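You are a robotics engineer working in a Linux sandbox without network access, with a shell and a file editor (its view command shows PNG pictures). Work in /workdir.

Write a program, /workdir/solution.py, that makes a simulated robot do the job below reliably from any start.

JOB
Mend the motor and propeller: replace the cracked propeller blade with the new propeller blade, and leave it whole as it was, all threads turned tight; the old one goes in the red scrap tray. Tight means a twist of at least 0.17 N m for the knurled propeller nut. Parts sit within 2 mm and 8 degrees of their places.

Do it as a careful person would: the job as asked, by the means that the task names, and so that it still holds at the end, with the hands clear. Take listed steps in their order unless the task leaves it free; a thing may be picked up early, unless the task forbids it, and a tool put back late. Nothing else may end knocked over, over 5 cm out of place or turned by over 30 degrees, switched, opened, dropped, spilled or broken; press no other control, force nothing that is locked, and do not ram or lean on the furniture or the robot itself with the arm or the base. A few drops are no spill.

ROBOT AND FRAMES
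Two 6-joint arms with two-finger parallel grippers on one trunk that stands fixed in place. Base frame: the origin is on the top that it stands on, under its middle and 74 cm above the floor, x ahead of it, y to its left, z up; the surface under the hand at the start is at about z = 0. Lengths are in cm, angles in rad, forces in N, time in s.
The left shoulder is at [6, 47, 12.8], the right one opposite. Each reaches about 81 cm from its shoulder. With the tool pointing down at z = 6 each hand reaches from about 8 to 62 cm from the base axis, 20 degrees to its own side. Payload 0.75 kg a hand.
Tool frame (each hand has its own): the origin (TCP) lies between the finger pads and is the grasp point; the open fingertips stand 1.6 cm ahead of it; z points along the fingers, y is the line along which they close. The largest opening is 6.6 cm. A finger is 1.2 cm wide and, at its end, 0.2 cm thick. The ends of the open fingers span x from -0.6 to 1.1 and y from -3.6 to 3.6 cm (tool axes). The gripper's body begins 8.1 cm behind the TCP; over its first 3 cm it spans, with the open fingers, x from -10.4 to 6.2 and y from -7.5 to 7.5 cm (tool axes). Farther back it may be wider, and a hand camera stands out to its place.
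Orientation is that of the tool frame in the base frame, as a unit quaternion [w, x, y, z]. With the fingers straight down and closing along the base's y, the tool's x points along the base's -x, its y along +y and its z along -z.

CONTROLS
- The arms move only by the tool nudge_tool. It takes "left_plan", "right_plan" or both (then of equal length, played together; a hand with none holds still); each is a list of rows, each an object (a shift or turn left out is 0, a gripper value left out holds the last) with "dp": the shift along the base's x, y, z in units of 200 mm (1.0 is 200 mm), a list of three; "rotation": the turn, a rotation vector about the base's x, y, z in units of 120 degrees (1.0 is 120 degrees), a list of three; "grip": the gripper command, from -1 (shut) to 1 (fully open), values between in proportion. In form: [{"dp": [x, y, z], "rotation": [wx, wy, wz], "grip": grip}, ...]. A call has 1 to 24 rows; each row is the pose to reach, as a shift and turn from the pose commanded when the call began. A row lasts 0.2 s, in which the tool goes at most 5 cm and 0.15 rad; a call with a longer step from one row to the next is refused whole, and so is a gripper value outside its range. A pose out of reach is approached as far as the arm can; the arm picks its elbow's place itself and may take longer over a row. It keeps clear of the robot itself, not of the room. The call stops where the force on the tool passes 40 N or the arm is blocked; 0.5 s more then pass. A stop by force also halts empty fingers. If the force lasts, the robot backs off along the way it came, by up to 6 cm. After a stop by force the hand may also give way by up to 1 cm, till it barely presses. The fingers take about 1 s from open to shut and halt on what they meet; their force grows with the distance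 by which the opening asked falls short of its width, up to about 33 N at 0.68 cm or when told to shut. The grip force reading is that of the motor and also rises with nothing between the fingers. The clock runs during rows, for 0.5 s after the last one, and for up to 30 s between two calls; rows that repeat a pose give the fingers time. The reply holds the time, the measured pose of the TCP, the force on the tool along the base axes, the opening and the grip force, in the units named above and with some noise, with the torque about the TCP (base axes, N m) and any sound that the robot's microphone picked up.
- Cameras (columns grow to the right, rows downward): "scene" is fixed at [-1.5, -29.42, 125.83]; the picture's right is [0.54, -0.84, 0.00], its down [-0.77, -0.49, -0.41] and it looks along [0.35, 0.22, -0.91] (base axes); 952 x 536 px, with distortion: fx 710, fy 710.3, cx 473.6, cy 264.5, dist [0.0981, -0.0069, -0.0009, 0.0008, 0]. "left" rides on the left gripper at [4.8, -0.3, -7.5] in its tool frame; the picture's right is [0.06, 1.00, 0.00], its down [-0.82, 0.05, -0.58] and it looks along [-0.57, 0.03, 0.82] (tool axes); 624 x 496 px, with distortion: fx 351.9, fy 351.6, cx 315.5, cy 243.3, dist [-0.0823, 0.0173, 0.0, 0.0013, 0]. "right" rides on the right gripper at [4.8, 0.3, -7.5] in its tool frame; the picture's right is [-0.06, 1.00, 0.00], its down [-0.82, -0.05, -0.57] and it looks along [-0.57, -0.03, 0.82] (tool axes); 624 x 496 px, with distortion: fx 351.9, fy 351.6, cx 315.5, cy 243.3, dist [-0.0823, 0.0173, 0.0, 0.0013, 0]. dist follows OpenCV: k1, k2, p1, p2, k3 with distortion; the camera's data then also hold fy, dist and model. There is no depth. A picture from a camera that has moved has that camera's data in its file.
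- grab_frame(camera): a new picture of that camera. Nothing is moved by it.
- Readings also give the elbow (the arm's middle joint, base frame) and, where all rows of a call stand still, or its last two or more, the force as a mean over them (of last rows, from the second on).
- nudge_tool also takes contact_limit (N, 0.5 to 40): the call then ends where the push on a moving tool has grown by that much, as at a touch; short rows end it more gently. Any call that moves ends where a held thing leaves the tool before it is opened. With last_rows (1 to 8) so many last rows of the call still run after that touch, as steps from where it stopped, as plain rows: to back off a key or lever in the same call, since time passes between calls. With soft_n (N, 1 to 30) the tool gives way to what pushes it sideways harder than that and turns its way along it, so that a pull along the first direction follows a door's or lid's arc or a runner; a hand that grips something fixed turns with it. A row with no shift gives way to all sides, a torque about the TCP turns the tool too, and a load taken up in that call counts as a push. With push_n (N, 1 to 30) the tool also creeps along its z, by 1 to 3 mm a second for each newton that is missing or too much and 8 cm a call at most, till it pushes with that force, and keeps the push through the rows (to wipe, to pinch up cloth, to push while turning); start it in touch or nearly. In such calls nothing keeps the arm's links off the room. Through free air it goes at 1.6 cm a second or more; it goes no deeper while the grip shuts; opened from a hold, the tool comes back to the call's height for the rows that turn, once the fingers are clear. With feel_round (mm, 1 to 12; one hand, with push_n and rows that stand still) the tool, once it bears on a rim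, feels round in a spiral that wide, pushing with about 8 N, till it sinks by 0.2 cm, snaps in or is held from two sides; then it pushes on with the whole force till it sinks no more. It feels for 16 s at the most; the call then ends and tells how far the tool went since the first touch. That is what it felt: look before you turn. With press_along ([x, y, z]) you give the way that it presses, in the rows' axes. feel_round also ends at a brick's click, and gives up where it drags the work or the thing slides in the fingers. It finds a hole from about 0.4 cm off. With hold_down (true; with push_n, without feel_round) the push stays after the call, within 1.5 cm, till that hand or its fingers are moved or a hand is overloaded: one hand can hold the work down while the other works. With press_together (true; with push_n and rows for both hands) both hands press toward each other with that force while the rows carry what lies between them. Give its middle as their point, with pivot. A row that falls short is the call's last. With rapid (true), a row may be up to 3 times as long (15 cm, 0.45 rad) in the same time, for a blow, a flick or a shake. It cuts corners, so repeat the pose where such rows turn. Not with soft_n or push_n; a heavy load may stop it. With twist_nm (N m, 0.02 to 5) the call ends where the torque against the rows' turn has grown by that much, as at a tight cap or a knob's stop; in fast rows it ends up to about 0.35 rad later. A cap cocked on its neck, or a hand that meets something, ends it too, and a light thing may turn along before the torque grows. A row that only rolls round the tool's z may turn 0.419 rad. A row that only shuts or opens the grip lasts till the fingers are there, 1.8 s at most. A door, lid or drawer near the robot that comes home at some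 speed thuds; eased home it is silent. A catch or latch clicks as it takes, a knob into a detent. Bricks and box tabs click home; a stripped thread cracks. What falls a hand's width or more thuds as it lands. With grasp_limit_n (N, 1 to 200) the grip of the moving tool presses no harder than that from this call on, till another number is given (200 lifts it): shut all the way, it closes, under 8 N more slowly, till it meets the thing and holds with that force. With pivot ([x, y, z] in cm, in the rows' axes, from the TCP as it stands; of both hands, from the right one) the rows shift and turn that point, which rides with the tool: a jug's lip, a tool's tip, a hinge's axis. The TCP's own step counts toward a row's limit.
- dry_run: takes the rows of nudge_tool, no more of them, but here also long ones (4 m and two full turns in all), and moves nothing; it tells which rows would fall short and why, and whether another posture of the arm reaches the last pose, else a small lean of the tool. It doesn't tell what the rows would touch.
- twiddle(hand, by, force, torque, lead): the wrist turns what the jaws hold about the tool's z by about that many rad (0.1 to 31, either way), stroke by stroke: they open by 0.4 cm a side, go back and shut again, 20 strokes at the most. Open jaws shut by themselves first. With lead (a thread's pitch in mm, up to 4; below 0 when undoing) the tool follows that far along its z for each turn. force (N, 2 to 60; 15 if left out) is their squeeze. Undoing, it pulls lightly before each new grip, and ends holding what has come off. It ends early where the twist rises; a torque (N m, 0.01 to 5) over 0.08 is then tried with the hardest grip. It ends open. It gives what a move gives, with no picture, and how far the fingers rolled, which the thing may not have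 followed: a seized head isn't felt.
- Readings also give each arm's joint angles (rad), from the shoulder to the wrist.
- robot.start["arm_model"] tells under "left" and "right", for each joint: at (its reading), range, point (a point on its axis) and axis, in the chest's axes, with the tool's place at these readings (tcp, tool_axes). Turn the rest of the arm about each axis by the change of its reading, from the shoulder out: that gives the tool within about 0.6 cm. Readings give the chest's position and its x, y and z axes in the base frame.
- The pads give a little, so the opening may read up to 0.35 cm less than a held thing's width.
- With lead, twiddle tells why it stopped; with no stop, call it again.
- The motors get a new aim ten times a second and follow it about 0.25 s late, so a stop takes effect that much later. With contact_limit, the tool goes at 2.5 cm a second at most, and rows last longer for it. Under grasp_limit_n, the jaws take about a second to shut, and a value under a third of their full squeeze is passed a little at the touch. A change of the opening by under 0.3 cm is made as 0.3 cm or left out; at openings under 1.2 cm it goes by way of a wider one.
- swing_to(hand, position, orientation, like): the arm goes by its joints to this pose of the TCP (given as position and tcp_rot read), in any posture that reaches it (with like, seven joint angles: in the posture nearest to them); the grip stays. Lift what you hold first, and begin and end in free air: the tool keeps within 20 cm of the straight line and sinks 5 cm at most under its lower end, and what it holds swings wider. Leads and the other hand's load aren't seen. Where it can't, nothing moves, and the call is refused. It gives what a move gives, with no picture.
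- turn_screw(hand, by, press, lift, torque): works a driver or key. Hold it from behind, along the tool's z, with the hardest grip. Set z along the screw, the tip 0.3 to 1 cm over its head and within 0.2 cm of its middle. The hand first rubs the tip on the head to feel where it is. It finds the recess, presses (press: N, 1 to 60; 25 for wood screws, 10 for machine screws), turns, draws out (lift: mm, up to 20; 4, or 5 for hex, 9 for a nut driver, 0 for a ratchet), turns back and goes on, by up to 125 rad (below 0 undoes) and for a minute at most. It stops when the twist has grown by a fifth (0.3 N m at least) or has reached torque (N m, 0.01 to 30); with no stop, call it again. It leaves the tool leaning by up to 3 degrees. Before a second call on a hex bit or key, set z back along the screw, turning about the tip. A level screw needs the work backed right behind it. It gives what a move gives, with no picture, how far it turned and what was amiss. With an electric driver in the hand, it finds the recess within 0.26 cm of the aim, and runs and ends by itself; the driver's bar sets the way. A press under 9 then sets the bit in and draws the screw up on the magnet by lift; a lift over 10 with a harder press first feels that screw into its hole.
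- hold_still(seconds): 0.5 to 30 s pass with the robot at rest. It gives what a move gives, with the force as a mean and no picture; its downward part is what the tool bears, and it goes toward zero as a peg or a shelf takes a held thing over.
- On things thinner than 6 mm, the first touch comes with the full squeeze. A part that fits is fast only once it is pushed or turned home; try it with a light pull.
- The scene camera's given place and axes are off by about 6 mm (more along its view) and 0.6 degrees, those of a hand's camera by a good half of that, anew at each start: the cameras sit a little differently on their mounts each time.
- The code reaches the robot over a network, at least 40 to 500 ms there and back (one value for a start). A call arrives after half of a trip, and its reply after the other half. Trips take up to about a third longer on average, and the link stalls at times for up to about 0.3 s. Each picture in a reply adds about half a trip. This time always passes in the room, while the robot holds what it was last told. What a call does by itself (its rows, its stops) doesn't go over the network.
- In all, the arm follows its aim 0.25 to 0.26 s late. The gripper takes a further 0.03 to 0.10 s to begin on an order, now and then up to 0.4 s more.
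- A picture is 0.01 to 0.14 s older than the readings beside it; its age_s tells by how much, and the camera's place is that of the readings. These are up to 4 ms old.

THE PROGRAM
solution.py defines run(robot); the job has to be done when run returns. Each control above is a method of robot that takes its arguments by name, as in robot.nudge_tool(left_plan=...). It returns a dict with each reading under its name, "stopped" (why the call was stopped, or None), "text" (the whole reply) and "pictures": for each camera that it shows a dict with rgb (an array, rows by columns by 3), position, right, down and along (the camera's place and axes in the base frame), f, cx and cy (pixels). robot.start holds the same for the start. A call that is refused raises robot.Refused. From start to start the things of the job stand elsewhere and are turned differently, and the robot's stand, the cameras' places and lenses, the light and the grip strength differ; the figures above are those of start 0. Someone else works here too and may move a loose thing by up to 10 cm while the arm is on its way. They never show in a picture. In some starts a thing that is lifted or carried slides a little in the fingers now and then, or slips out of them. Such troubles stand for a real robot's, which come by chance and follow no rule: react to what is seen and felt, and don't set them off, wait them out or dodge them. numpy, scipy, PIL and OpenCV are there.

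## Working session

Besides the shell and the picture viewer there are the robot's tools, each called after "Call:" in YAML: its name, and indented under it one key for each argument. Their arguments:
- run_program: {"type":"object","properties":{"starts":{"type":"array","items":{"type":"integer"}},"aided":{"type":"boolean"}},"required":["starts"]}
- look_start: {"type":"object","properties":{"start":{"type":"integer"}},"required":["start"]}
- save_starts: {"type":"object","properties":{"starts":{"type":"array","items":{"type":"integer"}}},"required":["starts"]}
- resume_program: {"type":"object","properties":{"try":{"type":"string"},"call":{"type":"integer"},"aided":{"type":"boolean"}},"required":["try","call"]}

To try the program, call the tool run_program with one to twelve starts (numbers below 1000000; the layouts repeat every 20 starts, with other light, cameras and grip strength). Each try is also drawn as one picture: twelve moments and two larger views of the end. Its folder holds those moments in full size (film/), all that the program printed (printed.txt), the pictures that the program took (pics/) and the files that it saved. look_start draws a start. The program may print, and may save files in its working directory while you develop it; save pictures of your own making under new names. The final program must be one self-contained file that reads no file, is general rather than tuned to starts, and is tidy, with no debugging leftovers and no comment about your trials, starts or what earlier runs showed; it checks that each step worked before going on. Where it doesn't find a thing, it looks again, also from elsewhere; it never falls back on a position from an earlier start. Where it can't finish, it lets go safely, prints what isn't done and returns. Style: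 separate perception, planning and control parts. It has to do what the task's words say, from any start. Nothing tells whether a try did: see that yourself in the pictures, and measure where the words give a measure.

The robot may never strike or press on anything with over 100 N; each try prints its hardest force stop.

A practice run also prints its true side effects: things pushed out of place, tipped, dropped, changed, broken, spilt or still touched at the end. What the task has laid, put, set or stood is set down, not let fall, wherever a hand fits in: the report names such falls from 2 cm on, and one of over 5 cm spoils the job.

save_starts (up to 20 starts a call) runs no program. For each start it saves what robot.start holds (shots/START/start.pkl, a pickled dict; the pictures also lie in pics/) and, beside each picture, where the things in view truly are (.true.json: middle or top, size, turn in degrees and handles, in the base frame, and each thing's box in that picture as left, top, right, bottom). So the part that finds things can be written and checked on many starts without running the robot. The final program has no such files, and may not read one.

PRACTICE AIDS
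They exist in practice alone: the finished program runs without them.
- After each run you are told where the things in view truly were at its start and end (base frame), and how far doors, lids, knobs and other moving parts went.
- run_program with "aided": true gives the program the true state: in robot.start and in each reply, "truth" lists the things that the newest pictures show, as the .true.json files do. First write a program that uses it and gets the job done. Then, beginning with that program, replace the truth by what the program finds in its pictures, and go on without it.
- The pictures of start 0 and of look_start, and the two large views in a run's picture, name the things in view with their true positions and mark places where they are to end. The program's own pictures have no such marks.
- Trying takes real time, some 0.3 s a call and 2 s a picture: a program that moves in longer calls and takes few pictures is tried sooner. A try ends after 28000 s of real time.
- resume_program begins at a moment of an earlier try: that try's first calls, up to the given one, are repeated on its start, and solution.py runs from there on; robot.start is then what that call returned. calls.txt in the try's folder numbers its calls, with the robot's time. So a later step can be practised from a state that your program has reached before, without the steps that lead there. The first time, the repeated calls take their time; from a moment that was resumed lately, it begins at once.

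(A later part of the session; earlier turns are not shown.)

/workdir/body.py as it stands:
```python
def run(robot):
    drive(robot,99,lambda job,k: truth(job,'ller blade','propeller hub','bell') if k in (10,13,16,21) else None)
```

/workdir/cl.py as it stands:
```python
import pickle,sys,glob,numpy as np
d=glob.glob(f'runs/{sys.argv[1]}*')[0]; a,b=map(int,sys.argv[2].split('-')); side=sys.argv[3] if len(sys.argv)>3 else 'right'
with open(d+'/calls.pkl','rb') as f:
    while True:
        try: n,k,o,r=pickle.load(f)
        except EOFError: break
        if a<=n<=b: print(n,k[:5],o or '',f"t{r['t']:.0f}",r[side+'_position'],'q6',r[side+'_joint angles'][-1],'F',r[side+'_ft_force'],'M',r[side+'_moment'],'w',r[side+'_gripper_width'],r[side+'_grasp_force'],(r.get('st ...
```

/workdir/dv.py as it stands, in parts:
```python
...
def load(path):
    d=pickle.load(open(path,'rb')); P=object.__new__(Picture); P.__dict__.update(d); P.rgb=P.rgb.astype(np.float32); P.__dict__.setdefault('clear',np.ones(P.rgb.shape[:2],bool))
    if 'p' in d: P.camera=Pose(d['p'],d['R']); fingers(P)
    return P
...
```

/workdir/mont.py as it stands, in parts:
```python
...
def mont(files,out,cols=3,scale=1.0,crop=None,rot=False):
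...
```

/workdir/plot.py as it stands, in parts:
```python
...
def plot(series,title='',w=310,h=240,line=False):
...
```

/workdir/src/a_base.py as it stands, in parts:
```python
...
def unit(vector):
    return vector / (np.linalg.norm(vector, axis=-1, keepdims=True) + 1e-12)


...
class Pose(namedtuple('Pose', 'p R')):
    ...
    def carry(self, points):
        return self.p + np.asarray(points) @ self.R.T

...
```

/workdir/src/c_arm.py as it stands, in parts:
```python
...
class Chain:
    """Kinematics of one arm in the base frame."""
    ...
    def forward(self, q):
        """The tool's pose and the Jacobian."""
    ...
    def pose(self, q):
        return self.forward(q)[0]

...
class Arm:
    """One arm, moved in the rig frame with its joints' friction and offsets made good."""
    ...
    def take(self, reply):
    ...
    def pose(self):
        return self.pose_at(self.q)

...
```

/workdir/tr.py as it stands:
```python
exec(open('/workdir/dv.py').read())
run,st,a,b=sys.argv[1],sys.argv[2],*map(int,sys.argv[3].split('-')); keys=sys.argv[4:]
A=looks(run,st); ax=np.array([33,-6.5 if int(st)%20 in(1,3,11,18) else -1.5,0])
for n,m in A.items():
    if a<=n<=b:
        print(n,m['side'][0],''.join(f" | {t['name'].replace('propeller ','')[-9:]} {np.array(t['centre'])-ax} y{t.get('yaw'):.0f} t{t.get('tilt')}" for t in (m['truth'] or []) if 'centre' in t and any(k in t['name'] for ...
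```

View /workdir/runs/045_start6/film.png

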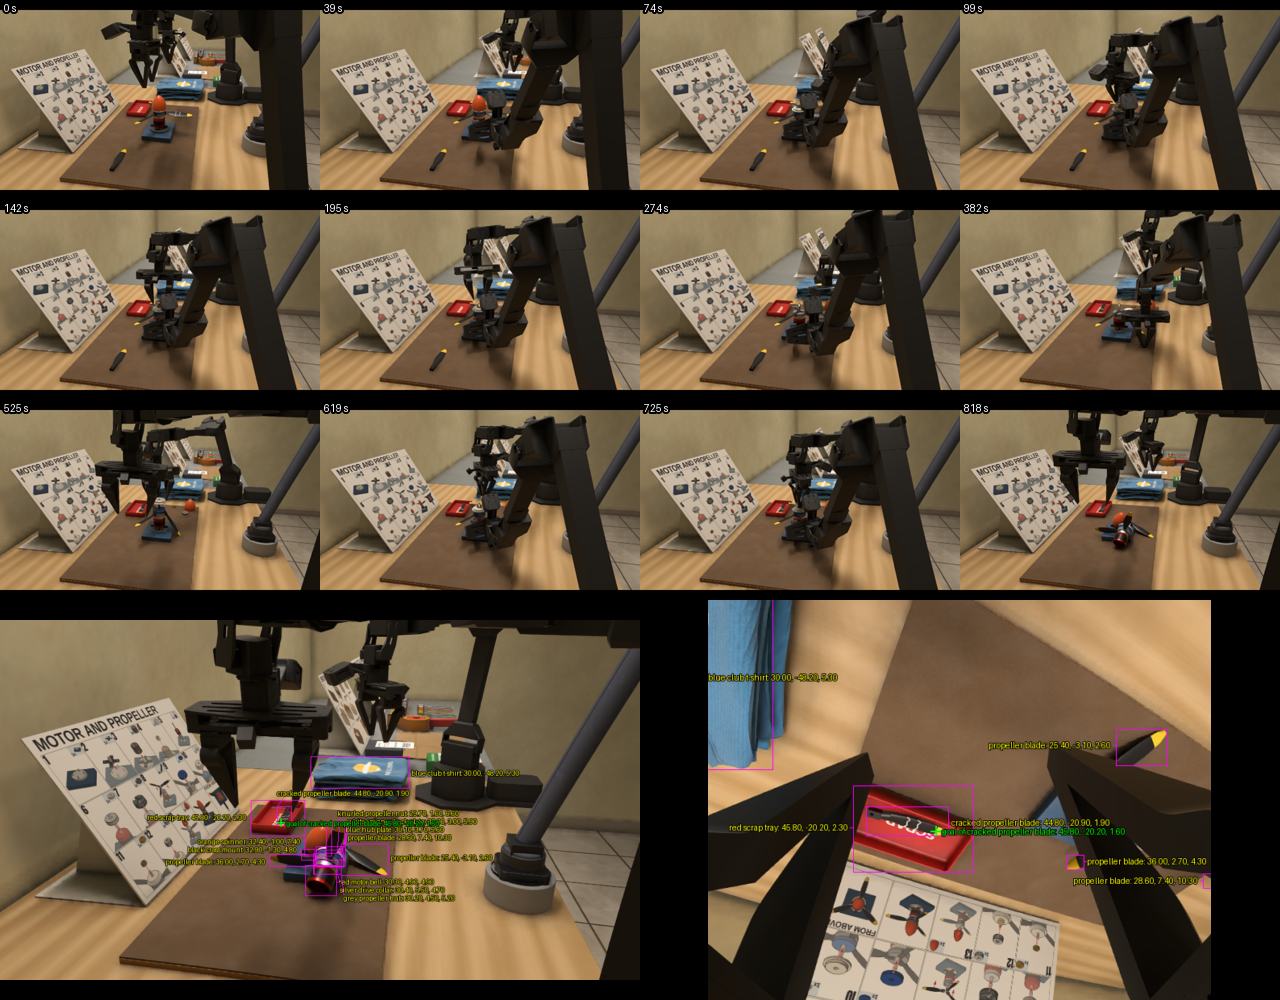

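```bash
cd /workdir; for s in 0 1 5 6; do echo == $s; python3 tr.py 045 $s 240-352 'ller blade' 'propeller hub' | cut -c1-220; done
```

```text
== 0
245 r  | grey hub [0.  0.2 9.2] y-61 t0 | blade [3.2 5.5 9.3] y60 t1 | blade [-6.1  0.4  9.3] y178 t1 | ked blade [ 3.  -5.1  9.4] y-61 t1
248 r  | grey hub [0.  0.2 9.2] y-63 t1 | blade [3.2 5.4 9.4] y58 t1 | blade [-6.1  0.7  9.3] y175 t1 | ked blade [ 2.9 -5.1 10. ] y-61 t1
251 r  | grey hub [0.  0.2 9.2] y-63 t0 | blade [3.3 5.4 9.3] y58 t1 | blade [-6.1  0.7  9.3] y175 t1 | ked blade [ 3.1 -5.1 10.7] y-61 t1
256 r  | grey hub [0.  0.2 9.2] y-63 t0 | blade [3.3 5.4 9.3] y58 t1 | blade [-6.1  0.8  9.3] y175 t1
278 l  | grey hub [0.  0.2 9.2] y-63 t0 | blade [3.3 5.4 9.1] y58 t4 | blade [-6.1  0.7  9.1] y175 t5
281 l  | grey hub [0.  0.2 9.2] y-63 t0 | blade [3.3 5.4 9.1] y58 t4 | blade [-6.1  0.7  9.1] y175 t5
283 l  | grey hub [0.  0.2 9.2] y-63 t0 | blade [3.3 5.4 9.1] y58 t4 | blade [-6.1  0.7  9.1] y175 t5
291 l  | grey hub [0.  0.2 9.3] y-62 t1 | blade [-8.7  2.3  4.5] y-80 t2 | blade [3.2 5.4 8.9] y59 t7 | blade [-4.8  0.5  5.7] y176 t56
307 r  | grey hub [0.1 0.2 9.2] y-61 t0 | blade [-8.8  2.7  1.5] y-80 t3 | blade [-2.1  7.6  1.5] y-4 t5 | blade [-4.6  0.2  5.8] y179 t58
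309 r  | grey hub [0.1 0.2 9.2] y-61 t0 | blade [-8.8  2.7  1.5] y-80 t3 | blade [-2.1  7.6  1.5] y-4 t5 | blade [-4.6  0.2  5.8] y179 t58
318 r  | grey hub [0.1 0.2 9.2] y-61 t0 | blade [ 3.8 -7.4 14. ] y-62 t1 | blade [-2.1  7.6  1.5] y-4 t5 | blade [-4.6  0.2  5.8] y179 t58
320 r  | grey hub [0.1 0.2 9.2] y-61 t0 | blade [ 3.6 -6.3 11.1] y-62 t1 | blade [-2.1  7.6  1.5] y-4 t5 | blade [-4.6  0.2  5.8] y179 t58
== 1
259 l  | grey hub [0.  0.1 9.2] y-63 t0 | blade [3.2 5.3 9.1] y59 t5 | blade [-6.1  0.5  9.1] y176 t4
262 l  | blade [3.2 5.3 9.1] y59 t5 | blade [-6.1  0.5  9.1] y176 t4
264 l  | blade [3.2 5.3 9.1] y59 t5 | blade [-6.1  0.5  9.1] y176 t4
271 l  | blade [3.4 5.2 9.1] y56 t5 | blade [-6.1  0.9  9.1] y172 t4
288 r  | blade [4.2 1.8 5.9] y2 t68 | blade [-5.5  2.8  3.1] y-146 t165
290 r  | blade [4.2 1.8 5.9] y2 t68 | blade [-5.5  2.8  3.1] y-146 t165
292 r  | blade [4.2 1.8 5.9] y2 t68 | blade [-5.5  2.8  3.1] y-146 t165
294 r  | blade [4.2 1.8 5.9] y2 t68 | blade [-5.5  2.8  3.1] y-146 t165
296 r  | blade [4.2 1.8 5.9] y2 t68 | blade [-5.5  2.8  3.1] y-146 t165
298 r  | blade [4.2 1.8 5.9] y2 t68 | blade [-5.5  2.8  3.1] y-146 t165
300 r  | blade [4.2 1.8 5.9] y2 t68 | blade [-5.5  2.8  3.1] y-146 t165
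302 r  | blade [4.2 1.8 5.9] y2 t68 | blade [-5.5  2.8  3.1] y-146 t165
304 r  | blade [4.2 1.8 5.9] y2 t68 | blade [-5.5  2.8  3.1] y-146 t165
307 r  | blade [4.2 1.8 5.9] y2 t68 | blade [-5.5  2.8  3.1] y-146 t165
== 5
244 r  | grey hub [-0.1 -0.1  9.2] y-62 t0 | blade [3.  5.2 9.4] y60 t0 | blade [-6.2  0.2  9.4] y178 t0
268 l  | grey hub [-0.1 -0.1  9.2] y-62 t0 | blade [3.1 5.2 9.1] y59 t4 | blade [-6.2  0.2  9.1] y177 t4
271 l  | grey hub [-0.1 -0.1  9.2] y-62 t0 | blade [3.1 5.2 9.1] y59 t4 | blade [-6.2  0.2  9.1] y177 t4
275 l  | grey hub [-0.1 -0.1  9.2] y-62 t0 | blade [3.1 5.2 9.1] y59 t4 | blade [-6.2  0.2  9.1] y177 t4
282 l  | grey hub [0.  0.  9.2] y-69 t0 | blade [-11.7   0.4   4.3] y-90 t1 | blade [4.  4.6 9. ] y49 t6 | blade [-5.1  2.1  3.2] y-144 t10
297 r  | grey hub [0.  0.  9.2] y-69 t0 | blade [-11.5   0.7   1.5] y-90 t5 | blade [4.  4.6 9. ] y49 t6 | blade [-5.1  2.1  3.2] y-145 t11
300 r  | grey hub [0.  0.  9.2] y-69 t0 | blade [-11.5   0.7   1.5] y-90 t5 | blade [4.  4.6 9. ] y49 t6 | blade [-5.1  2.1  3.2] y-145 t11
316 r  | grey hub [0.  0.  9.2] y-69 t0 | blade [ 4.5 -7.5 14. ] y-61 t4 | blade [4.  4.6 9. ] y49 t6 | blade [-5.1  2.1  3.2] y-145 t11
320 r  | grey hub [0.  0.  9.2] y-69 t0 | blade [ 2.7 -6.9 11.1] y-69 t4 | blade [4.  4.6 9. ] y49 t6 | blade [-5.1  2.1  3.2] y-145 t11
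== 6
241 r  | grey hub [-0.2  0.3  9.2] y-64 t2 | blade [3.2 5.4 9.3] y57 t2 | blade [-6.3  0.7  9.3] y176 t2 | ked blade [ 2.6 -5.3 10.8] y-64 t3
246 r  | grey hub [-0.2  0.3  9.2] y-64 t2 | blade [3.2 5.4 9.3] y57 t2 | blade [-6.3  0.7  9.3] y176 t2
268 l  | grey hub [-0.1  0.2  9.2] y-61 t0 | blade [2.9 5.5 9.1] y61 t4 | blade [-6.2  0.4  9.1] y178 t4
271 l  | grey hub [-0.1  0.2  9.2] y-61 t0 | blade [2.9 5.5 9.1] y61 t4 | blade [-6.2  0.4  9.1] y178 t4
273 l  | grey hub [-0.1  0.2  9.2] y-61 t0 | blade [2.9 5.5 9.1] y61 t4 | blade [-6.2  0.4  9.1] y178 t4
280 l  | grey hub [-0.1  0.2  9.2] y-60 t0 | blade [-8.3  2.4  4. ] y-79 t0 | blade [2.9 5.5 9.1] y60 t5 | blade [-4.8  0.3  5.8] y178 t57
296 r  | grey hub [-0.1  0.2  9.2] y-60 t0 | blade [-8.9  2.8  1.6] y-80 t1 | blade [2.9 5.5 9.1] y60 t5 | blade [-4.8  0.3  5.8] y177 t58
299 r  | grey hub [-0.1  0.2  9.2] y-60 t0 | blade [-8.9  2.8  1.6] y-80 t1 | blade [2.9 5.5 9.1] y60 t5 | blade [-4.8  0.3  5.8] y177 t58
306 r  | grey hub [-0.1  0.2  9.2] y-60 t0 | blade [ 3.9 -7.4 14.2] y-62 t0 | blade [2.9 5.5 9.1] y60 t5 | blade [-4.8  0.3  5.8] y177 t58
308 r  | grey hub [-0.1  0.2  9.2] y-60 t0 | blade [ 3.5 -6.2 11.1] y-60 t1 | blade [2.9 5.5 9.1] y60 t5 | blade [-4.8  0.3  5.8] y177 t58
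346 r  | grey hub [-0.1  0.3  9.2] y-60 t0 | blade [ 2.9 -5.   9.1] y-60 t4 | blade [3.  5.6 9.1] y60 t5 | blade [-4.8  0.3  5.8] y178 t58
348 r  | grey hub [-0.1  0.3  9.2] y-60 t0 | blade [ 2.9 -5.   9.1] y-60 t4 | blade [3.  5.6 9.1] y60 t5 | blade [-4.8  0.3  5.8] y178 t58
```

```bash
cd /workdir; python3 cl.py 045_start6 255-266 left; python3 cl.py 045_start6 597-606 left;  python3 cl.py 045_start5 689-698 left
```

```text
255 nudge  t327 [32.85, 0.08, 11.39] q6 0.105 F [2.0, -2.1, 12.7] M [-0.26, -0.18, -0.04] w 0.66 33.1 
256 nudge  t328 [32.85, 0.08, 11.39] q6 0.105 F [1.9, -1.2, 12.4] M [-0.26, -0.18, 0.0] w 0.66 32.3 
257 nudge  t332 [32.85, 0.07, 11.39] q6 0.105 F [2.1, -0.6, 13.1] M [-0.2, -0.13, -0.02] w 0.66 32.8 
258 nudge  t333 [32.88, 0.07, 11.44] q6 0.106 F [-1.7, 3.4, -1.7] M [0.0, -0.02, 0.02] w 0.66 32.5 
259 nudge  t334 [32.91, 0.02, 11.56] q6 0.106 F [-1.2, 3.0, 0.6] M [0.05, 0.05, -0.01] w 2.18 0.1 
260 nudge  t335 [32.91, 0.05, 12.61] q6 0.106 F [-0.6, 0.2, -5.2] M [-0.12, -0.07, 0.0] w 2.18 0.1 
261 nudge  t336 [31.71, 2.06, 13.75] q6 0.093 F [3.3, -5.3, -3.4] M [0.18, 0.06, -0.07] w 2.18 0.1 
262 nudge  t337 [29.84, 5.53, 14.31] q6 0.077 F [3.5, -5.6, -2.9] M [0.14, 0.08, -0.05] w 2.18 0.1 
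263 nudge  t338 [28.16, 8.98, 14.85] q6 0.091 F [2.7, -4.5, -2.1] M [0.14, 0.09, 0.06] w 2.18 0.1 
264 nudge  t342 [27.29, 8.87, 17.63] q6 -0.023 F [-0.6, -0.3, -4.4] M [-0.11, -0.08, 0.07] w 2.18 0.0 
265 nudge  t344 [26.11, 10.35, 19.65] q6 0.017 F [-3.5, 5.2, -3.1] M [-0.09, -0.03, 0.03] w 2.18 0.1 
266 nudge  t346 [33.37, 23.93, 21.44] q6 -0.833 F [5.6, -5.0, 1.2] M [-0.13, -0.13, 0.0] w 6.6 0.0 
597 nudge  t736 [32.79, 0.17, 6.51] q6 0.026 F [0.2, -0.6, 1.1] M [0.13, 0.07, -0.04] w 4.11 32.8 
598 nudge  t738 [32.79, 0.17, 6.51] q6 0.026 F [-0.1, 1.2, 1.6] M [0.11, 0.05, 0.0] w 4.11 33.3 
599 nudge  t740 [33.0, -0.1, 7.1] q6 0.026 F [-5.6, 10.9, -9.2] M [0.35, 0.22, 0.03] w 4.11 32.4 
600 nudge  t741 [33.1, -0.66, 8.76] q6 0.026 F [0.2, 0.4, -4.7] M [0.14, 0.1, -0.05] w 5.63 0.1 
601 nudge  t742 [32.08, 1.04, 13.12] q6 0.026 F [2.7, -5.9, -7.1] M [-0.17, -0.08, 0.04] w 5.63 0.8 
602 nudge  t744 [30.19, 4.42, 13.79] q6 0.024 F [3.9, -4.3, -4.6] M [0.0, 0.01, -0.02] w 5.63 0.0 
603 nudge  t745 [28.19, 8.06, 14.51] q6 0.024 F [3.1, -4.4, -2.6] M [0.14, 0.11, 0.0] w 5.63 0.0 
604 nudge  t749 [27.36, 7.78, 21.32] q6 0.103 F [0.3, 0.1, -4.3] M [-0.09, -0.08, 0.01] w 5.63 0.1 
605 nudge  t751 [25.98, 9.68, 23.03] q6 0.063 F [-3.3, 5.3, -4.0] M [-0.12, -0.02, -0.02] w 5.63 0.1 
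606 nudge  t754 [33.8, 23.54, 24.07] q6 -0.867 F [5.6, -5.1, 1.9] M [-0.07, -0.14, 0.0] w 6.6 0.1 
689 nudge  t1066 [32.25, -0.32, 6.35] q6 0.183 F [-1.2, 1.3, -0.1] M [0.03, -0.04, -0.05] w 4.07 32.9 
690 nudge  t1070 [32.25, -0.33, 6.35] q6 0.183 F [-1.0, 0.7, 0.0] M [0.03, 0.0, -0.04] w 4.07 33.0 
691 nudge  t1072 [32.48, -0.6, 6.95] q6 0.188 F [-6.0, 13.1, -11.6] M [0.08, 0.11, 0.0] w 4.07 32.5 
692 nudge  t1073 [32.69, -1.13, 8.6] q6 0.187 F [0.3, 0.0, -4.2] M [0.24, 0.08, -0.01] w 5.55 0.1 
693 nudge  t1074 [32.09, 0.91, 12.77] q6 0.222 F [3.6, -6.1, -7.0] M [-0.17, -0.09, -0.02] w 5.59 0.1 
694 nudge  t1076 [30.65, 4.51, 13.16] q6 0.216 F [3.9, -6.1, -6.8] M [0.26, 0.08, 0.11] w 5.59 0.4 
695 nudge  t1078 [29.03, 8.49, 13.42] q6 0.218 F [3.6, -5.1, -5.9] M [0.27, 0.1, 0.12] w 5.59 0.8 
696 nudge  t1081 [34.49, 8.25, 16.94] q6 0.264 F [2.0, 1.5, -6.9] M [-0.16, -0.03, -0.08] w 5.59 0.2 
697 nudge  t1082 [34.52, 8.24, 16.99] q6 0.264 F [2.0, 0.9, -5.5] M [-0.2, -0.08, -0.05] w 5.59 0.7 
698 nudge  t1084 [34.56, 8.21, 17.25] q6 0.286 F [1.2, 0.5, -2.1] M [0.1, 0.11, 0.06] w 6.57 0.1 
```

```bash
cd /workdir; cat > trm.py <<'E'
import pickle,glob,sys,numpy as np
np.set_printoptions(suppress=True,linewidth=200,precision=0)
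for d in sys.argv[1:]:
    d=glob.glob(f'runs/{d}*')[0]; print(d)
    for k in range(2,24):
        try: n,_,o=pickle.load(open(f'{d}/cp_{k}.pkl','rb'))
        except FileNotFoundError: continue
        print(k,n,*[(s,o[2][s][2]['trim'][1]*1000) for s in ('left','right')])
E
python3 trm.py 045_start5 045_start6; python3 cl.py 045_start5 365-388
```

```text
runs/045_start5
2 10 ('left', array([-1., -1.,  5.,  2., -3., -2.])) ('right', array([ 1., -0., -3.,  0., -1., -1.]))
3 20 ('left', array([-1., -1.,  5.,  2., -3., -2.])) ('right', array([ 1., -0., -1., -0.,  1.,  2.]))
4 34 ('left', array([-1., -0., -4., -3., -3.,  1.])) ('right', array([-1.,  1.,  3.,  1., -1.,  2.]))
5 58 ('left', array([-1., -0., -4., -3., -3.,  1.])) ('right', array([-4., -2.,  6.,  1., -4., -3.]))
6 134 ('left', array([-1., -0., -4., -3., -3.,  1.])) ('right', array([ 1., -4.,  5.,  0., -4.,  1.]))
7 160 ('left', array([-1., -0., -4., -3., -3.,  1.])) ('right', array([-2.,  2., -5.,  3.,  3., -2.]))
8 181 ('left', array([-1., -0., -4., -3., -3.,  1.])) ('right', array([-1., -1.,  5.,  1., -6., -1.]))
9 203 ('left', array([-1., -0., -4., -3., -3.,  1.])) ('right', array([ 2.,  0., -4.,  0.,  4.,  5.]))
10 219 ('left', array([ 1.,  1., -4.,  1., -2.,  0.])) ('right', array([ 2.,  0., -4.,  0.,  4.,  5.]))
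11 255 ('left', array([ 1.,  1., -4.,  1., -2.,  0.])) ('right', array([-1.,  2., -9.,  1.,  5., -2.]))
12 266 ('left', array([-1.,  2., -4.,  1.,  5., -4.])) ('right', array([ 6.,  0.,  0., -0.,  0.,  5.]))
13 293 ('left', array([-1., -6.,  5.,  2.,  3., -4.])) ('right', array([ 6.,  0.,  0., -0.,  0.,  5.]))
14 351 ('left', array([-1., -6.,  5.,  2.,  3., -4.])) ('right', array([ 1., -1., -1.,  2.,  1., -1.]))
15 446 ('left', array([-1., -6.,  5.,  2.,  3., -4.])) ('right', array([  1.,   0., -17.,  -2.,   8.,   3.]))
16 503 ('left', array([-1., -6.,  5.,  2.,  3., -4.])) ('right', array([  0.,   5., -17.,   1.,   9.,  -0.]))
17 558 ('left', array([-1., -6.,  5.,  2.,  3., -4.])) ('right', array([  1.,   7., -18.,   0.,   3.,   3.]))
18 573 ('left', array([ 2.,  1., -6.,  4., -0.,  0.])) ('right', array([  3.,   5., -11.,   0.,   1.,   1.]))
19 689 ('left', array([ 2.,  1., -6.,  4., -0.,  0.])) ('right', array([  0.,   3., -13.,  -0.,   9.,   2.]))
20 698 ('left', array([  9.,   1., -27.,  25.,  21., -21.])) ('right', array([  2.,   5., -16.,  -3.,  12.,   7.]))
21 707 ('left', array([  9.,   1., -27.,  25.,  21., -21.])) ('right', array([  1.,   2., -17.,  -6.,  11.,  12.]))
22 742 ('left', array([  9.,   1., -27.,  25.,  21., -21.])) ('right', array([  4.,   3., -18., -10.,  18.,  17.]))
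23 743 ('left', array([  9.,   1., -27.,  25.,  21., -21.])) ('right', array([  5.,   4., -17.,  -9.,  19.,  21.]))
runs/045_start6
2 10 ('left', array([ 1.,  3.,  1., -0., -0.,  1.])) ('right', array([ 0.,  0., -4.,  1.,  2., -0.]))
3 21 ('left', array([ 1.,  3.,  1., -0., -0.,  1.])) ('right', array([ 1., -3.,  2.,  1.,  0.,  1.]))
4 36 ('left', array([-0.,  6., -9., -3., -4.,  1.])) ('right', array([-1., -4.,  7., -1., -2.,  1.]))
5 61 ('left', array([-0.,  6., -9., -3., -4.,  1.])) ('right', array([-0., -1.,  5.,  2., -6.,  2.]))
6 134 ('left', array([-0.,  6., -9., -3., -4.,  1.])) ('right', array([-2.,  0.,  1.,  3., -3., -6.]))
7 154 ('left', array([-0.,  6., -9., -3., -4.,  1.])) ('right', array([-4.,  2.,  3.,  5., -3., -3.]))
8 177 ('left', array([-0.,  6., -9., -3., -4.,  1.])) ('right', array([-1.,  1.,  1.,  5., -2., -1.]))
9 202 ('left', array([-0.,  6., -9., -3., -4.,  1.])) ('right', array([-1., -4.,  7.,  2., -7., -3.]))
10 219 ('left', array([ 0.,  2., -5., -1., -2.,  0.])) ('right', array([-1., -4.,  7.,  2., -7., -3.]))
11 255 ('left', array([ 0.,  2., -5., -1., -2.,  0.])) ('right', array([-0., -3.,  1., -1.,  3.,  1.]))
12 266 ('left', array([-1.,  5., -7., -1.,  5., -1.])) ('right', array([ 3., -0.,  1., -0.,  3.,  3.]))
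13 293 ('left', array([ 3., -3.,  6., -0., -1.,  3.])) ('right', array([ 3., -0.,  1., -0.,  3.,  3.]))
14 342 ('left', array([ 3., -3.,  6., -0., -1.,  3.])) ('right', array([ 1., -2., -4.,  2.,  2.,  2.]))
15 381 ('left', array([ 3., -3.,  6., -0., -1.,  3.])) ('right', array([ -0.,   1., -10.,   0.,   3.,  -1.]))
16 441 ('left', array([ 3., -3.,  6., -0., -1.,  3.])) ('right', array([  1.,   3., -14.,   0.,   8.,   2.]))
17 478 ('left', array([ 3., -3.,  6., -0., -1.,  3.])) ('right', array([ 3.,  0., -2.,  1., -3.,  1.]))
18 493 ('left', array([ 1., -1., -6.,  3., -3., -0.])) ('right', array([ 1.,  0.,  3.,  1., -4., -0.]))
19 597 ('left', array([ 1., -1., -6.,  3., -3., -0.])) ('right', array([ 0.,  1.,  6., -2., -6.,  2.]))
20 606 ('left', array([ 8., 12., 15., -5., -6.,  3.])) ('right', array([ 2.,  4.,  4., -3., -5.,  9.]))
21 622 ('left', array([ 8., 12., 15., -5., -6.,  3.])) ('right', array([  3.,  -9.,  10.,  -5., -15.,  25.]))
22 660 ('left', array([ 8., 12., 15., -5., -6.,  3.])) ('right', array([ 2.,  0., -9., -6.,  3., 22.]))
23 661 ('left', array([ 8., 12., 15., -5., -6.,  3.])) ('right', array([ 4.,  2., -2., -5.,  0., 26.]))
366 nudge  t594 [33.34, -2.53, 14.88] q6 2.11 F [-6.2, -9.7, -3.1] M [0.14, -0.05, 0.01] w 4.26 32.9 
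367 nudge  t596 [33.31, -2.41, 15.15] q6 2.114 F [-3.0, -5.1, -3.7] M [0.1, -0.1, -0.02] w 4.26 33.3 
368 nudge  t597 [33.31, -2.39, 15.19] q6 2.114 F [-3.6, -5.2, -3.2] M [0.08, -0.15, -0.01] w 4.26 32.7 
369 nudge  t598 [33.31, -2.35, 15.23] q6 2.114 F [-3.4, -4.4, -3.2] M [0.09, -0.14, -0.02] w 4.26 32.9 
370 nudge  t600 [33.45, -2.32, 15.26] q6 2.114 F [0.0, -0.4, 0.2] M [-0.04, 0.13, 0.05] w 4.26 33.0 
371 nudge  t601 [33.42, -2.3, 15.27] q6 2.114 F [-0.3, -1.7, -0.4] M [0.02, -0.09, -0.02] w 4.26 32.3 
372 nudge  t602 [33.42, -2.31, 15.24] q6 2.114 F [0.6, 3.2, 1.9] M [-0.07, -0.02, -0.04] w 4.26 33.1 
373 nudge  t603 [33.45, -2.38, 15.15] q6 2.112 F [1.0, 1.0, 2.1] M [0.02, 0.05, 0.05] w 4.26 32.4 
374 nudge  t605 [33.42, -2.41, 15.12] q6 2.114 F [-1.3, -0.9, 0.7] M [-0.07, -0.06, 0.01] w 4.26 33.3 
375 nudge  t606 [33.46, -2.4, 15.06] q6 2.114 F [1.2, 0.7, 2.6] M [-0.16, 0.04, 0.02] w 4.26 33.1 
376 nudge  t607 [33.32, -2.46, 15.03] q6 2.112 F [4.0, 6.0, -1.6] M [-0.13, 0.11, 0.05] w 4.26 32.8 
377 nudge  t609 [33.37, -2.43, 15.34] q6 2.112 F [4.8, 7.7, 0.0] M [-0.17, 0.06, 0.01] w 4.26 33.0 
378 nudge  t610 [34.54, -4.99, 15.48] q6 2.054 F [7.6, 10.2, 1.9] M [-0.17, 0.04, 0.01] w 4.26 32.7 
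380 nudge  t612 [33.37, -2.49, 14.69] q6 2.11 F [-5.2, -9.3, -2.4] M [0.17, -0.05, -0.01] w 4.26 33.0 
381 nudge  t614 [33.33, -2.45, 14.89] q6 2.112 F [-2.6, -3.1, -2.7] M [0.06, -0.07, 0.03] w 4.26 32.3 
382 nudge  t615 [33.36, -2.43, 14.98] q6 2.112 F [-4.3, -6.7, -4.3] M [0.09, -0.1, -0.04] w 4.26 33.4 
383 nudge  t616 [33.4, -2.38, 15.01] q6 2.112 F [-2.9, -3.9, -1.0] M [-0.14, 0.13, 0.03] w 4.26 33.2 
384 nudge  t618 [33.38, -2.3, 15.09] q6 2.112 F [-5.9, -9.3, -3.6] M [0.09, -0.17, -0.05] w 4.26 32.6 
385 nudge  t619 [33.4, -2.28, 15.09] q6 2.112 F [-1.7, -2.0, 1.1] M [-0.21, 0.03, -0.02] w 4.26 32.8 
386 nudge  t620 [33.46, -2.32, 15.04] q6 2.112 F [-2.6, -3.3, 0.1] M [0.06, 0.02, -0.01] w 4.26 33.4 
387 nudge  t622 [33.45, -2.33, 15.02] q6 2.112 F [-0.9, -2.1, 1.9] M [0.0, -0.02, 0.03] w 4.26 32.7 
388 nudge  t623 [33.32, -2.44, 15.11] q6 2.112 F [3.6, 4.0, -1.5] M [-0.07, 0.06, 0.04] w 4.26 32.8 
```

```bash
cd /workdir; cat cq.py; python3 cq.py 045_start5 right 364-388; python3 cq.py 045_start6 right 356-379; sed -n '370,375p' runs/045_start5/calls.txt | cut -c1-250
```

```text
import pickle,sys,glob,numpy as np
d=glob.glob(f'runs/{sys.argv[1]}*')[0]; side=sys.argv[2]; R=[tuple(map(int,a.split('-'))) for a in sys.argv[3:]]
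with open(d+'/calls.pkl','rb') as f:
    while True:
        try: n,k,o,r=pickle.load(f)
        except EOFError: break
        if any(a<=n<=b for a,b in R): print(n,f"t{r['t']:.0f}",r[side+'_position'],r[side+'_joint angles'],r[side+'_gripper_width'])
364 t592 [34.52, -5.11, 15.45] [0.918, 0.475, 0.0, 1.15, 0.141, 1.436, 2.058] 4.26
366 t594 [33.34, -2.53, 14.88] [0.967, 0.539, 0.0, 1.061, 0.14, 1.459, 2.11] 4.26
367 t596 [33.31, -2.41, 15.15] [0.969, 0.541, 0.0, 1.051, 0.14, 1.466, 2.114] 4.26
368 t597 [33.31, -2.39, 15.19] [0.969, 0.541, 0.0, 1.049, 0.14, 1.468, 2.114] 4.26
369 t598 [33.31, -2.35, 15.23] [0.969, 0.541, 0.0, 1.047, 0.14, 1.468, 2.114] 4.26
370 t600 [33.45, -2.32, 15.26] [0.969, 0.541, 0.0, 1.047, 0.136, 1.463, 2.114] 4.26
371 t601 [33.42, -2.3, 15.27] [0.969, 0.541, 0.0, 1.047, 0.138, 1.463, 2.114] 4.26
372 t602 [33.42, -2.31, 15.24] [0.969, 0.541, 0.0, 1.047, 0.138, 1.463, 2.114] 4.26
373 t603 [33.45, -2.38, 15.15] [0.969, 0.541, 0.0, 1.051, 0.134, 1.461, 2.112] 4.26
374 t605 [33.42, -2.41, 15.12] [0.969, 0.541, 0.0, 1.051, 0.134, 1.463, 2.114] 4.26
375 t606 [33.46, -2.4, 15.06] [0.969, 0.541, 0.0, 1.052, 0.134, 1.461, 2.114] 4.26
376 t607 [33.32, -2.46, 15.03] [0.969, 0.541, 0.0, 1.052, 0.136, 1.466, 2.112] 4.26
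377 t609 [33.37, -2.43, 15.34] [0.969, 0.536, 0.0, 1.052, 0.136, 1.463, 2.112] 4.26
378 t610 [34.54, -4.99, 15.48] [0.916, 0.482, 0.0, 1.138, 0.147, 1.443, 2.054] 4.26
380 t612 [33.37, -2.49, 14.69] [0.967, 0.545, 0.0, 1.059, 0.14, 1.459, 2.11] 4.26
381 t614 [33.33, -2.45, 14.89] [0.969, 0.545, 0.0, 1.052, 0.14, 1.466, 2.112] 4.26
382 t615 [33.36, -2.43, 14.98] [0.969, 0.545, 0.0, 1.049, 0.14, 1.468, 2.112] 4.26
383 t616 [33.4, -2.38, 15.01] [0.969, 0.545, 0.0, 1.047, 0.14, 1.466, 2.112] 4.26
384 t618 [33.38, -2.3, 15.09] [0.969, 0.546, 0.0, 1.042, 0.141, 1.47, 2.112] 4.26
385 t619 [33.4, -2.28, 15.09] [0.969, 0.546, 0.0, 1.042, 0.141, 1.468, 2.112] 4.26
386 t620 [33.46, -2.32, 15.04] [0.969, 0.546, 0.0, 1.042, 0.136, 1.468, 2.112] 4.26
387 t622 [33.45, -2.33, 15.02] [0.969, 0.548, 0.0, 1.042, 0.136, 1.468, 2.112] 4.26
388 t623 [33.32, -2.44, 15.11] [0.969, 0.548, 0.0, 1.038, 0.138, 1.48, 2.112] 4.26
357 t458 [33.4, -2.34, 14.83] [0.972, 0.59, 0.0, 0.974, 0.127, 1.543, 2.098] 4.25
358 t459 [33.42, -2.29, 15.12] [0.972, 0.592, 0.0, 0.962, 0.127, 1.552, 2.094] 4.25
359 t460 [33.45, -2.2, 15.03] [0.972, 0.592, 0.0, 0.965, 0.127, 1.543, 2.087] 4.25
360 t461 [33.42, -2.24, 15.01] [0.972, 0.592, 0.0, 0.965, 0.127, 1.546, 2.087] 4.25
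361 t462 [33.42, -2.25, 14.99] [0.972, 0.592, 0.0, 0.967, 0.127, 1.546, 2.087] 4.25
362 t463 [33.5, -2.31, 14.58] [0.974, 0.599, 0.0, 0.965, 0.122, 1.548, 2.089] 4.25
363 t464 [33.49, -2.31, 14.57] [0.974, 0.6, 0.0, 0.965, 0.122, 1.548, 2.089] 4.25
364 t465 [33.49, -2.3, 14.56] [0.974, 0.6, 0.0, 0.965, 0.122, 1.548, 2.089] 4.25
365 t466 [33.49, -2.21, 14.25] [0.974, 0.613, 0.0, 0.955, 0.124, 1.557, 2.089] 4.25
366 t467 [33.51, -2.17, 14.24] [0.974, 0.613, 0.0, 0.955, 0.124, 1.553, 2.089] 4.25
367 t468 [33.44, -2.18, 13.97] [0.974, 0.618, 0.0, 0.953, 0.126, 1.557, 2.089] 4.25
368 t469 [33.48, -2.13, 13.95] [0.974, 0.618, 0.0, 0.953, 0.126, 1.553, 2.089] 4.25
369 t470 [33.45, -2.11, 13.82] [0.974, 0.621, 0.0, 0.955, 0.127, 1.553, 2.089] 4.25
370 t471 [33.43, -2.13, 13.38] [0.974, 0.628, 0.0, 0.955, 0.127, 1.555, 2.089] 4.25
371 t472 [33.35, -2.21, 12.93] [0.974, 0.637, 0.0, 0.956, 0.127, 1.559, 2.089] 4.25
372 t473 [33.37, -2.21, 12.73] [0.974, 0.641, 0.0, 0.956, 0.127, 1.559, 2.091] 4.25
373 t474 [33.41, -2.16, 12.32] [0.974, 0.649, 0.0, 0.953, 0.127, 1.559, 2.091] 4.25
374 t475 [33.4, -2.13, 12.25] [0.974, 0.651, 0.0, 0.953, 0.127, 1.557, 2.091] 4.25
375 t476 [33.47, -2.07, 12.21] [0.974, 0.651, 0.0, 0.953, 0.127, 1.552, 2.091] 4.25
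376 t477 [33.49, -2.15, 11.98] [0.974, 0.656, 0.0, 0.953, 0.126, 1.555, 2.091] 4.25
377 t478 [33.58, -2.2, 11.9] [0.972, 0.658, 0.0, 0.953, 0.124, 1.555, 2.091] 4.25
378 t479 [33.67, -2.29, 11.85] [0.969, 0.66, 0.0, 0.953, 0.124, 1.557, 2.091] 4.25
379 t480 [33.57, -2.27, 11.49] [0.972, 0.663, 0.0, 0.955, 0.124, 1.555, 2.093] 6.26
370 599.5 s nudge_tool
371 600.8 s nudge_tool
372 602.1 s nudge_tool
373 603.4 s nudge_tool
374 604.7 s nudge_tool
375 606.0 s nudge_tool
```

```bash
cd /workdir; cat plot.py | head -30; cat > tau.py <<'E'
exec(open('/workdir/dv.py').read())
def calls(run):
    d=glob.glob(f'runs/{run}*')[0]; out=[]
    with open(d+'/calls.pkl','rb') as f:
        while True:
            try: out.append(pickle.load(f))
            except EOFError: return out
def taus(run,side='right'):
    st=pickle.load(open(f"shots/{int(run.split('start')[1])%20}/start.pkl",'rb')); A=Arm.__new__(Arm); A.side=side; A.chain=Chain(st,side); out=[]
    for n,k,o,r in calls(run):
        A.take(r); J=A.chain.forward(A.q)[1]
        out.append(np.r_[n,A.q,-(J[:3].T@A.force/100+J[3:].T@A.moment),A.force])
    return np.array(out)
if __name__=='__main__':
    T=taus(sys.argv[1],sys.argv[3] if len(sys.argv)>3 else 'right'); a,b=map(int,sys.argv[2].split('-'))
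    for p,t in zip(T,T[1:]):
        if a<=t[0]<=b: print(int(t[0]),'dq',(1000*(t[1:7]-p[1:7])).round(0),'tau',t[7:13],'F',t[13:])
E
python3 tau.py 045_start5 364-377; python3 tau.py 045_start6 357-379
```

```text
import cv2,numpy as np
COL=[(200,60,0),(0,0,220),(0,150,0),(150,0,150),(0,140,220),(90,90,90)]
def plot(series,title='',w=310,h=240,line=False):
    im=np.full((h,w,3),255,np.uint8)
    X=np.concatenate([np.asarray(s[0],float) for s in series]);Y=np.concatenate([np.asarray(s[1],float) for s in series])
    x0,x1,y0,y1=X.min(),X.max()+1e-9,Y.min(),Y.max()+1e-9
    f=lambda x,y:(int(35+(x-x0)/(x1-x0)*(w-45)),int(h-18-(y-y0)/(y1-y0)*(h-40)))
    if x0<0<x1: cv2.line(im,f(0,y0),f(0,y1),(200,200,200))
    if y0<0<y1: cv2.line(im,f(x0,0),f(x1,0),(200,200,200))
    for k,s in enumerate(series):
        P=[f(x,y) for x,y in zip(s[0],s[1])]
        for p in P: cv2.circle(im,p,2,COL[k%6],-1)
        if line:
            for a,b in zip(P,P[1:]): cv2.line(im,a,b,COL[k%6])
    T=lambda t,p:cv2.putText(im,t,p,cv2.FONT_HERSHEY_SIMPLEX,0.4,(0,0,0),1)
    T(title,(60,12));T('%.3g'%y1,(0,28));T('%.3g'%y0,(0,h-18));T('%.3g'%x0,(30,h-4));T('%.3g'%x1,(w-40,h-4))
    return im
364 dq [ -1.   1.   7.   0.  -5. -10.] tau [-0.08  1.    2.27 -0.17  1.39 -0.02] F [4.  6.2 2.6]
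366 dq [ 48.  65. -90.  -1.  25.  52.] tau [-0.12 -1.23 -3.21  0.14 -2.2   0.03] F [-6.2 -9.7 -3.1]
367 dq [ 2. -0. -8. -0.  4.  3.] tau [ 0.07 -1.65 -2.23  0.21 -1.09  0.  ] F [-3.  -5.1 -3.7]
368 dq [ 0.  1. -2. -0.  2.  0.] tau [-0.18 -1.37 -2.15  0.17 -1.16  0.02] F [-3.6 -5.2 -3.2]
369 dq [ 0. -0. -1.  0. -1.  0.] tau [-0.3  -1.38 -1.99  0.09 -1.01  0.01] F [-3.4 -4.4 -3.2]
370 dq [-0. -1.  0. -4. -5. -3.] tau [ 0.06  0.01 -0.11 -0.04 -0.17  0.03] F [ 0.  -0.4  0.2]
371 dq [-0.  0. -0.  2.  0. -0.] tau [ 0.35 -0.1  -0.38  0.21 -0.25 -0.  ] F [-0.3 -1.7 -0.4]
372 dq [-0. -1.  2. -0. -2.  3.] tau [-0.57  0.88  1.16 -0.26  0.58 -0.04] F [0.6 3.2 1.9]
373 dq [ 0.  2. -0. -4.  3.  1.] tau [ 0.12  1.05  0.94 -0.06  0.3   0.04] F [1.  1.  2.1]
374 dq [ 0. -0.  1. -0.  1.  0.] tau [-0.34  0.38 -0.1  -0.04 -0.31  0.01] F [-1.3 -0.9  0.7]
375 dq [-1.  1. -0.  0. -1. -1.] tau [0.32 1.18 0.93 0.11 0.14 0.  ] F [1.2 0.7 2.6]
376 dq [ 1. -0.  1.  2.  5. -0.] tau [ 0.09 -1.16  0.8   0.    1.23  0.03] F [ 4.   6.  -1.6]
377 dq [-1. -6.  1.  0. -5. -2.] tau [ 0.02 -0.4   1.66 -0.04  1.63 -0.01] F [4.8 7.7 0. ]
357 dq [ 47.  57. -75.  -1.  28.  54.] tau [ 0.01 -1.32 -3.25  0.14 -2.3  -0.  ] F [ -6.4 -10.4  -3.3]
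358 dq [  0.   1. -11.   0.   9.  -3.] tau [-0.65 -1.81 -2.63 -0.1  -1.45 -0.01] F [-5.2 -6.  -4.1]
359 dq [  1.  -1.   5.  -2. -10.  -4.] tau [-0.16  1.21  1.79 -0.17  0.95 -0.  ] F [2.7 4.9 2.9]
360 dq [-1.  1. -2.  2.  4. -0.] tau [-0.32  1.17  0.63 -0.21 -0.06 -0.01] F [-0.6  0.2  2.3]
361 dq [-0. -0.  1.  0. -1. -0.] tau [-0.4   0.69  0.49 -0.2   0.04  0.01] F [-0.3  0.9  1.5]
362 dq [ 1.  9. -2. -6.  3.  0.] tau [-0.01 -0.05 -0.88  0.05 -0.86  0.04] F [-2.  -3.4 -0.1]
363 dq [ 0. -0.  1. -0. -0. -1.] tau [ 0.43  0.13 -0.59  0.22 -0.69  0.01] F [-0.9 -3.1  0.3]
364 dq [ 0.  0. -0. -0. -0.  0.] tau [ 0.11  0.01 -0.94  0.13 -0.95  0.01] F [-2.1 -3.9  0. ]
365 dq [  0.  15. -15.   2.  12.   2.] tau [-0.58 -1.42 -3.19  0.02 -2.24  0.03] F [-7.1 -9.5 -3.3]
366 dq [ 0. -2.  3.  0. -6. -0.] tau [ 0.46  0.7  -0.38  0.23 -0.84 -0.01] F [-1.1 -3.5  1.5]
367 dq [-0.  5. -0.  4.  3. -1.] tau [-0.06 -0.97 -2.81  0.19 -2.09 -0.05] F [-6.1 -9.5 -2.4]
368 dq [ 1.  1. -1. -2. -2.  1.] tau [0.1  1.61 1.23 0.   0.21 0.03] F [1.2 1.4 3.4]
369 dq [-0.  2.  1.  2. -1. -0.] tau [ 0.6   0.82  0.28  0.25 -0.26 -0.02] F [ 0.6 -1.2  1.8]
370 dq [ 0.  8.  0. -0.  1.  2.] tau [-0.09 -0.45 -1.79  0.03 -1.42  0.01] F [-4.2 -6.5 -1.2]
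371 dq [ 1.  6.  4. -0.  2.  0.] tau [ 0.17 -1.11 -2.71  0.19 -1.94  0.05] F [-5.1 -9.1 -2.4]
372 dq [-0.  5. -1. -0.  1. -2.] tau [ 0.12 -0.55 -2.05  0.15 -1.77  0.04] F [-4.  -7.2 -0.8]
373 dq [-1.  9. -2.  2. -1.  0.] tau [-0.46 -1.44 -3.6   0.01 -2.71 -0.  ] F [ -7.8 -11.1  -2.6]
374 dq [ 0.  1.  1.  0. -2.  0.] tau [-0.16 -0.28 -1.99  0.   -1.7  -0.  ] F [-5.1 -7.7 -0.7]
375 dq [ 0.  2. -3. -2. -1.  0.] tau [-0.19  1.68  1.17 -0.22  0.1   0.01] F [0.5 1.4 3.5]
376 dq [-0.  3.  2. -2.  1. -1.] tau [ 0.5   1.3   0.36  0.08 -0.37 -0.01] F [-0.2 -2.1  2.5]
377 dq [-2.  2. -1. -0.  1.  1.] tau [ 0.34  1.93 -0.21 -0.03 -1.28 -0.02] F [-2.8 -5.7  3.8]
378 dq [-3.  1.  0.  2.  1. -0.] tau [ 0.87  1.82 -0.63  0.32 -1.56  0.01] F [-3.  -8.   3.4]
379 dq [ 2.  5.  4. -0. -3.  1.] tau [-0.06  1.29  1.13 -0.15  0.29  0.03] F [1.2 2.  2.7]
```

```bash
cd /workdir; cat > tmp/fr.py <<'E'
import sys; sys.argv=['x']; __name__='m'
exec(open('/workdir/tau.py').read())
for run in ('045_start5','045_start6','045_start0'):
  for side in ('right',):
    st=pickle.load(open(f"shots/{int(run.split('start')[1])%20}/start.pkl",'rb')); ch=Chain(st,side)
    T=taus(run,side); dq=np.diff(T[:,1:7],axis=0); T=T[1:]
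    ok=(np.abs(dq[:,[0,1,2,4]])>0.02).all(1)&(np.abs(dq[:,[0,1,2,4]]).max(1)<0.3)
    for mode in ('pos','full','first3'):
        X=[];Y=[]
        for t,d in zip(T[ok],dq[ok]):
            J=ch.forward(t[1:7])[1].copy(); J[:3]/=100
            G={'pos':lambda:np.linalg.pinv(J[:3].T),'full':lambda:np.linalg.inv(J.T)[:3],'first3':lambda:np.c_[np.linalg.inv(J[:3,:3].T),np.zeros((3,3))]}[mode]()
            X.append(-G*np.sign(d)*(np.abs(d)>0.004)); Y.append(t[13:16])
        X=np.vstack(X);Y=np.concatenate(Y); f=np.linalg.lstsq(X,Y,rcond=None)[0]
        print(run,mode,ok.sum(),f,'rms',np.std(Y-X@f).round(2),np.std(Y).round(2))
E
python3 tmp/fr.py
```

```text
045_start5 pos 7 [   -0.       0.68     6.24    -0.14     1.04 -1478.92] rms 0.69 7.09
045_start5 full 7 [-0.07  2.16  0.12 -1.17  0.73  0.29] rms 0.6 7.09
045_start5 first3 7 [-0.09 -1.    3.29  0.    0.    0.  ] rms 0.77 7.09
045_start6 pos 6 [-0.02 -0.92  3.25  0.77 -2.43 28.22] rms 0.85 7.14
045_start6 full 6 [  2.36   4.39  -2.12 -14.26   3.07  -1.7 ] rms 0.84 7.14
045_start6 first3 6 [-0.04 -0.88  3.18  0.    0.    0.  ] rms 1.01 7.14
045_start0 pos 5 [  0.08   0.54   4.12   0.41   0.2  691.56] rms 0.47 5.18
045_start0 full 5 [ 2.9   0.91  0.97  6.43 -0.21 -3.09] rms 0.9 5.18
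045_start0 first3 5 [ 0.   -0.44  2.3   0.    0.    0.  ] rms 0.95 5.18
```

```bash
cd /workdir; cat > tmp/fr.py <<'E'
import sys; sys.argv=['x']; __name__='m'
exec(open('/workdir/tau.py').read())
ims=[]
for run in ('045_start5','045_start6','045_start0'):
    st=pickle.load(open(f"shots/{int(run.split('start')[1])%20}/start.pkl",'rb')); ch=Chain(st,'right')
    T=taus(run); dq=np.diff(T[:,1:7],axis=0); T=T[1:]
    P=np.array([ch.pose(t[1:7]).p for t in T]); u=unit((P-ch.points[0])[:,:2]); Fr=(T[:,13:15]*u).sum(1); Fz=T[:,15]
    near=np.linalg.norm(P[:,:2]-[33,-1.5],axis=1)<5
    cps=[pickle.load(open(f'runs/{run}/cp_{k}.pkl','rb'))[0] for k in range(24)]
    ok=near&(T[:,0]>cps[13])&(T[:,0]<cps[17]); d=dq[:,1]
    ims.append(plot([(Fr[ok&m],Fz[ok&m]) for m in (d>0.003,d<-0.003,abs(d)<=0.003)],run+' near',420,330))
    ok=~near&(P[:,2]>6)
    ims.append(plot([(Fr[ok&m],Fz[ok&m]) for m in (d>0.003,d<-0.003,abs(d)<=0.003)],run+' far',420,330))
mont([ims[i] for i in (0,2,4,1,3,5)],'tmp/m.png',3)
E
python3 tmp/fr.py
```

```text
(no output)
```

View /workdir/tmp/m.png

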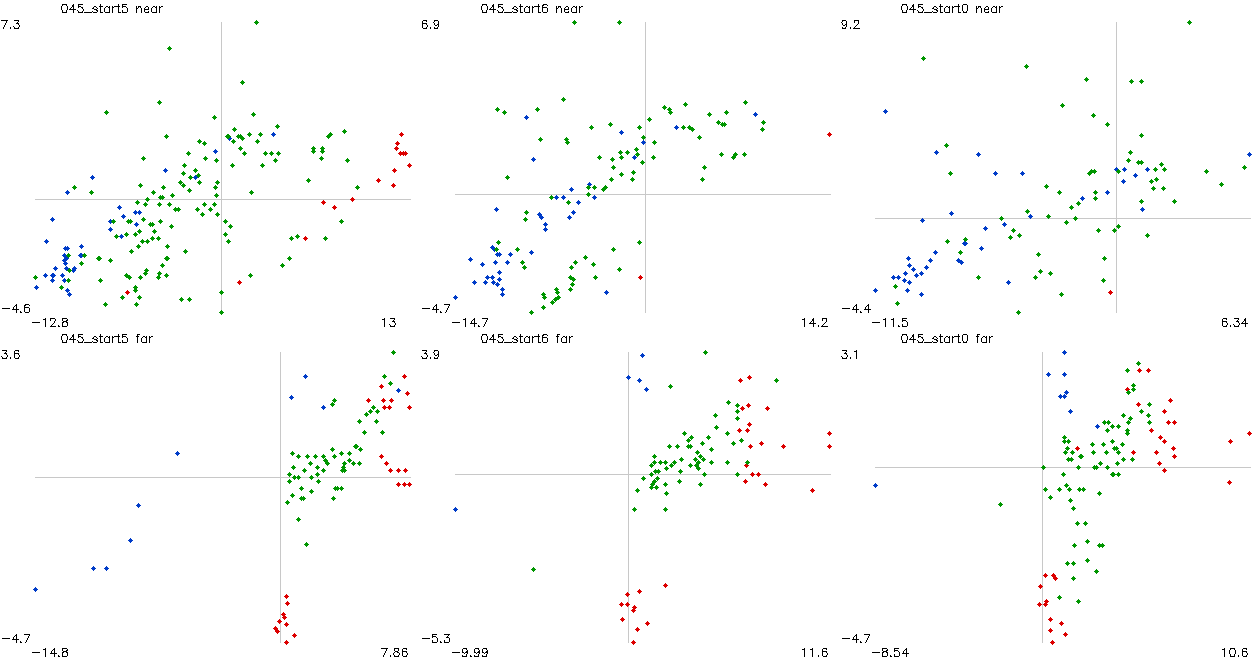

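```bash
cd /workdir; cat > tmp/fr.py <<'E'
import sys; sys.argv=['x']; __name__='m'
exec(open('/workdir/tau.py').read())
ims=[]
def C(ch,t,side):
    pose,J=ch.forward(t[1:7]); wrist=pose.carry(ch.tool.T@(ch.points[4]-ch.tcp))
    lever=J[:3,1]+np.cross(J[3:,1],wrist-pose.p)
    return lever@t[13:16]/J[2,1]
for run in ('045_start5','045_start6','045_start0','045_start1','045_start4'):
  for side in ('right',):
    st=pickle.load(open(f"shots/{int(run.split('start')[1])%20}/start.pkl",'rb')); ch=Chain(st,side)
    T=taus(run,side); dq=np.diff(T[:,1:7],axis=0); T=T[1:]; d=dq[:,1]
    c=np.array([C(ch,t,side) for t in T]); print(ch.tool.T@(ch.points[4]-ch.tcp))
    ims.append(plot([(T[m,0],np.clip(c[m],-6,12)) for m in (d>0.003,d<-0.003,abs(d)<=0.003)],run,1300,200))
mont(ims,'tmp/m.png',1)
E
python3 tmp/fr.py
```

```text
[ -0.01   0.   -19.97]
[ -0.01  -0.01 -19.97]
[ -0.    -0.   -19.98]
[ -0.01   0.   -19.98]
[ -0.02   0.   -19.98]
```

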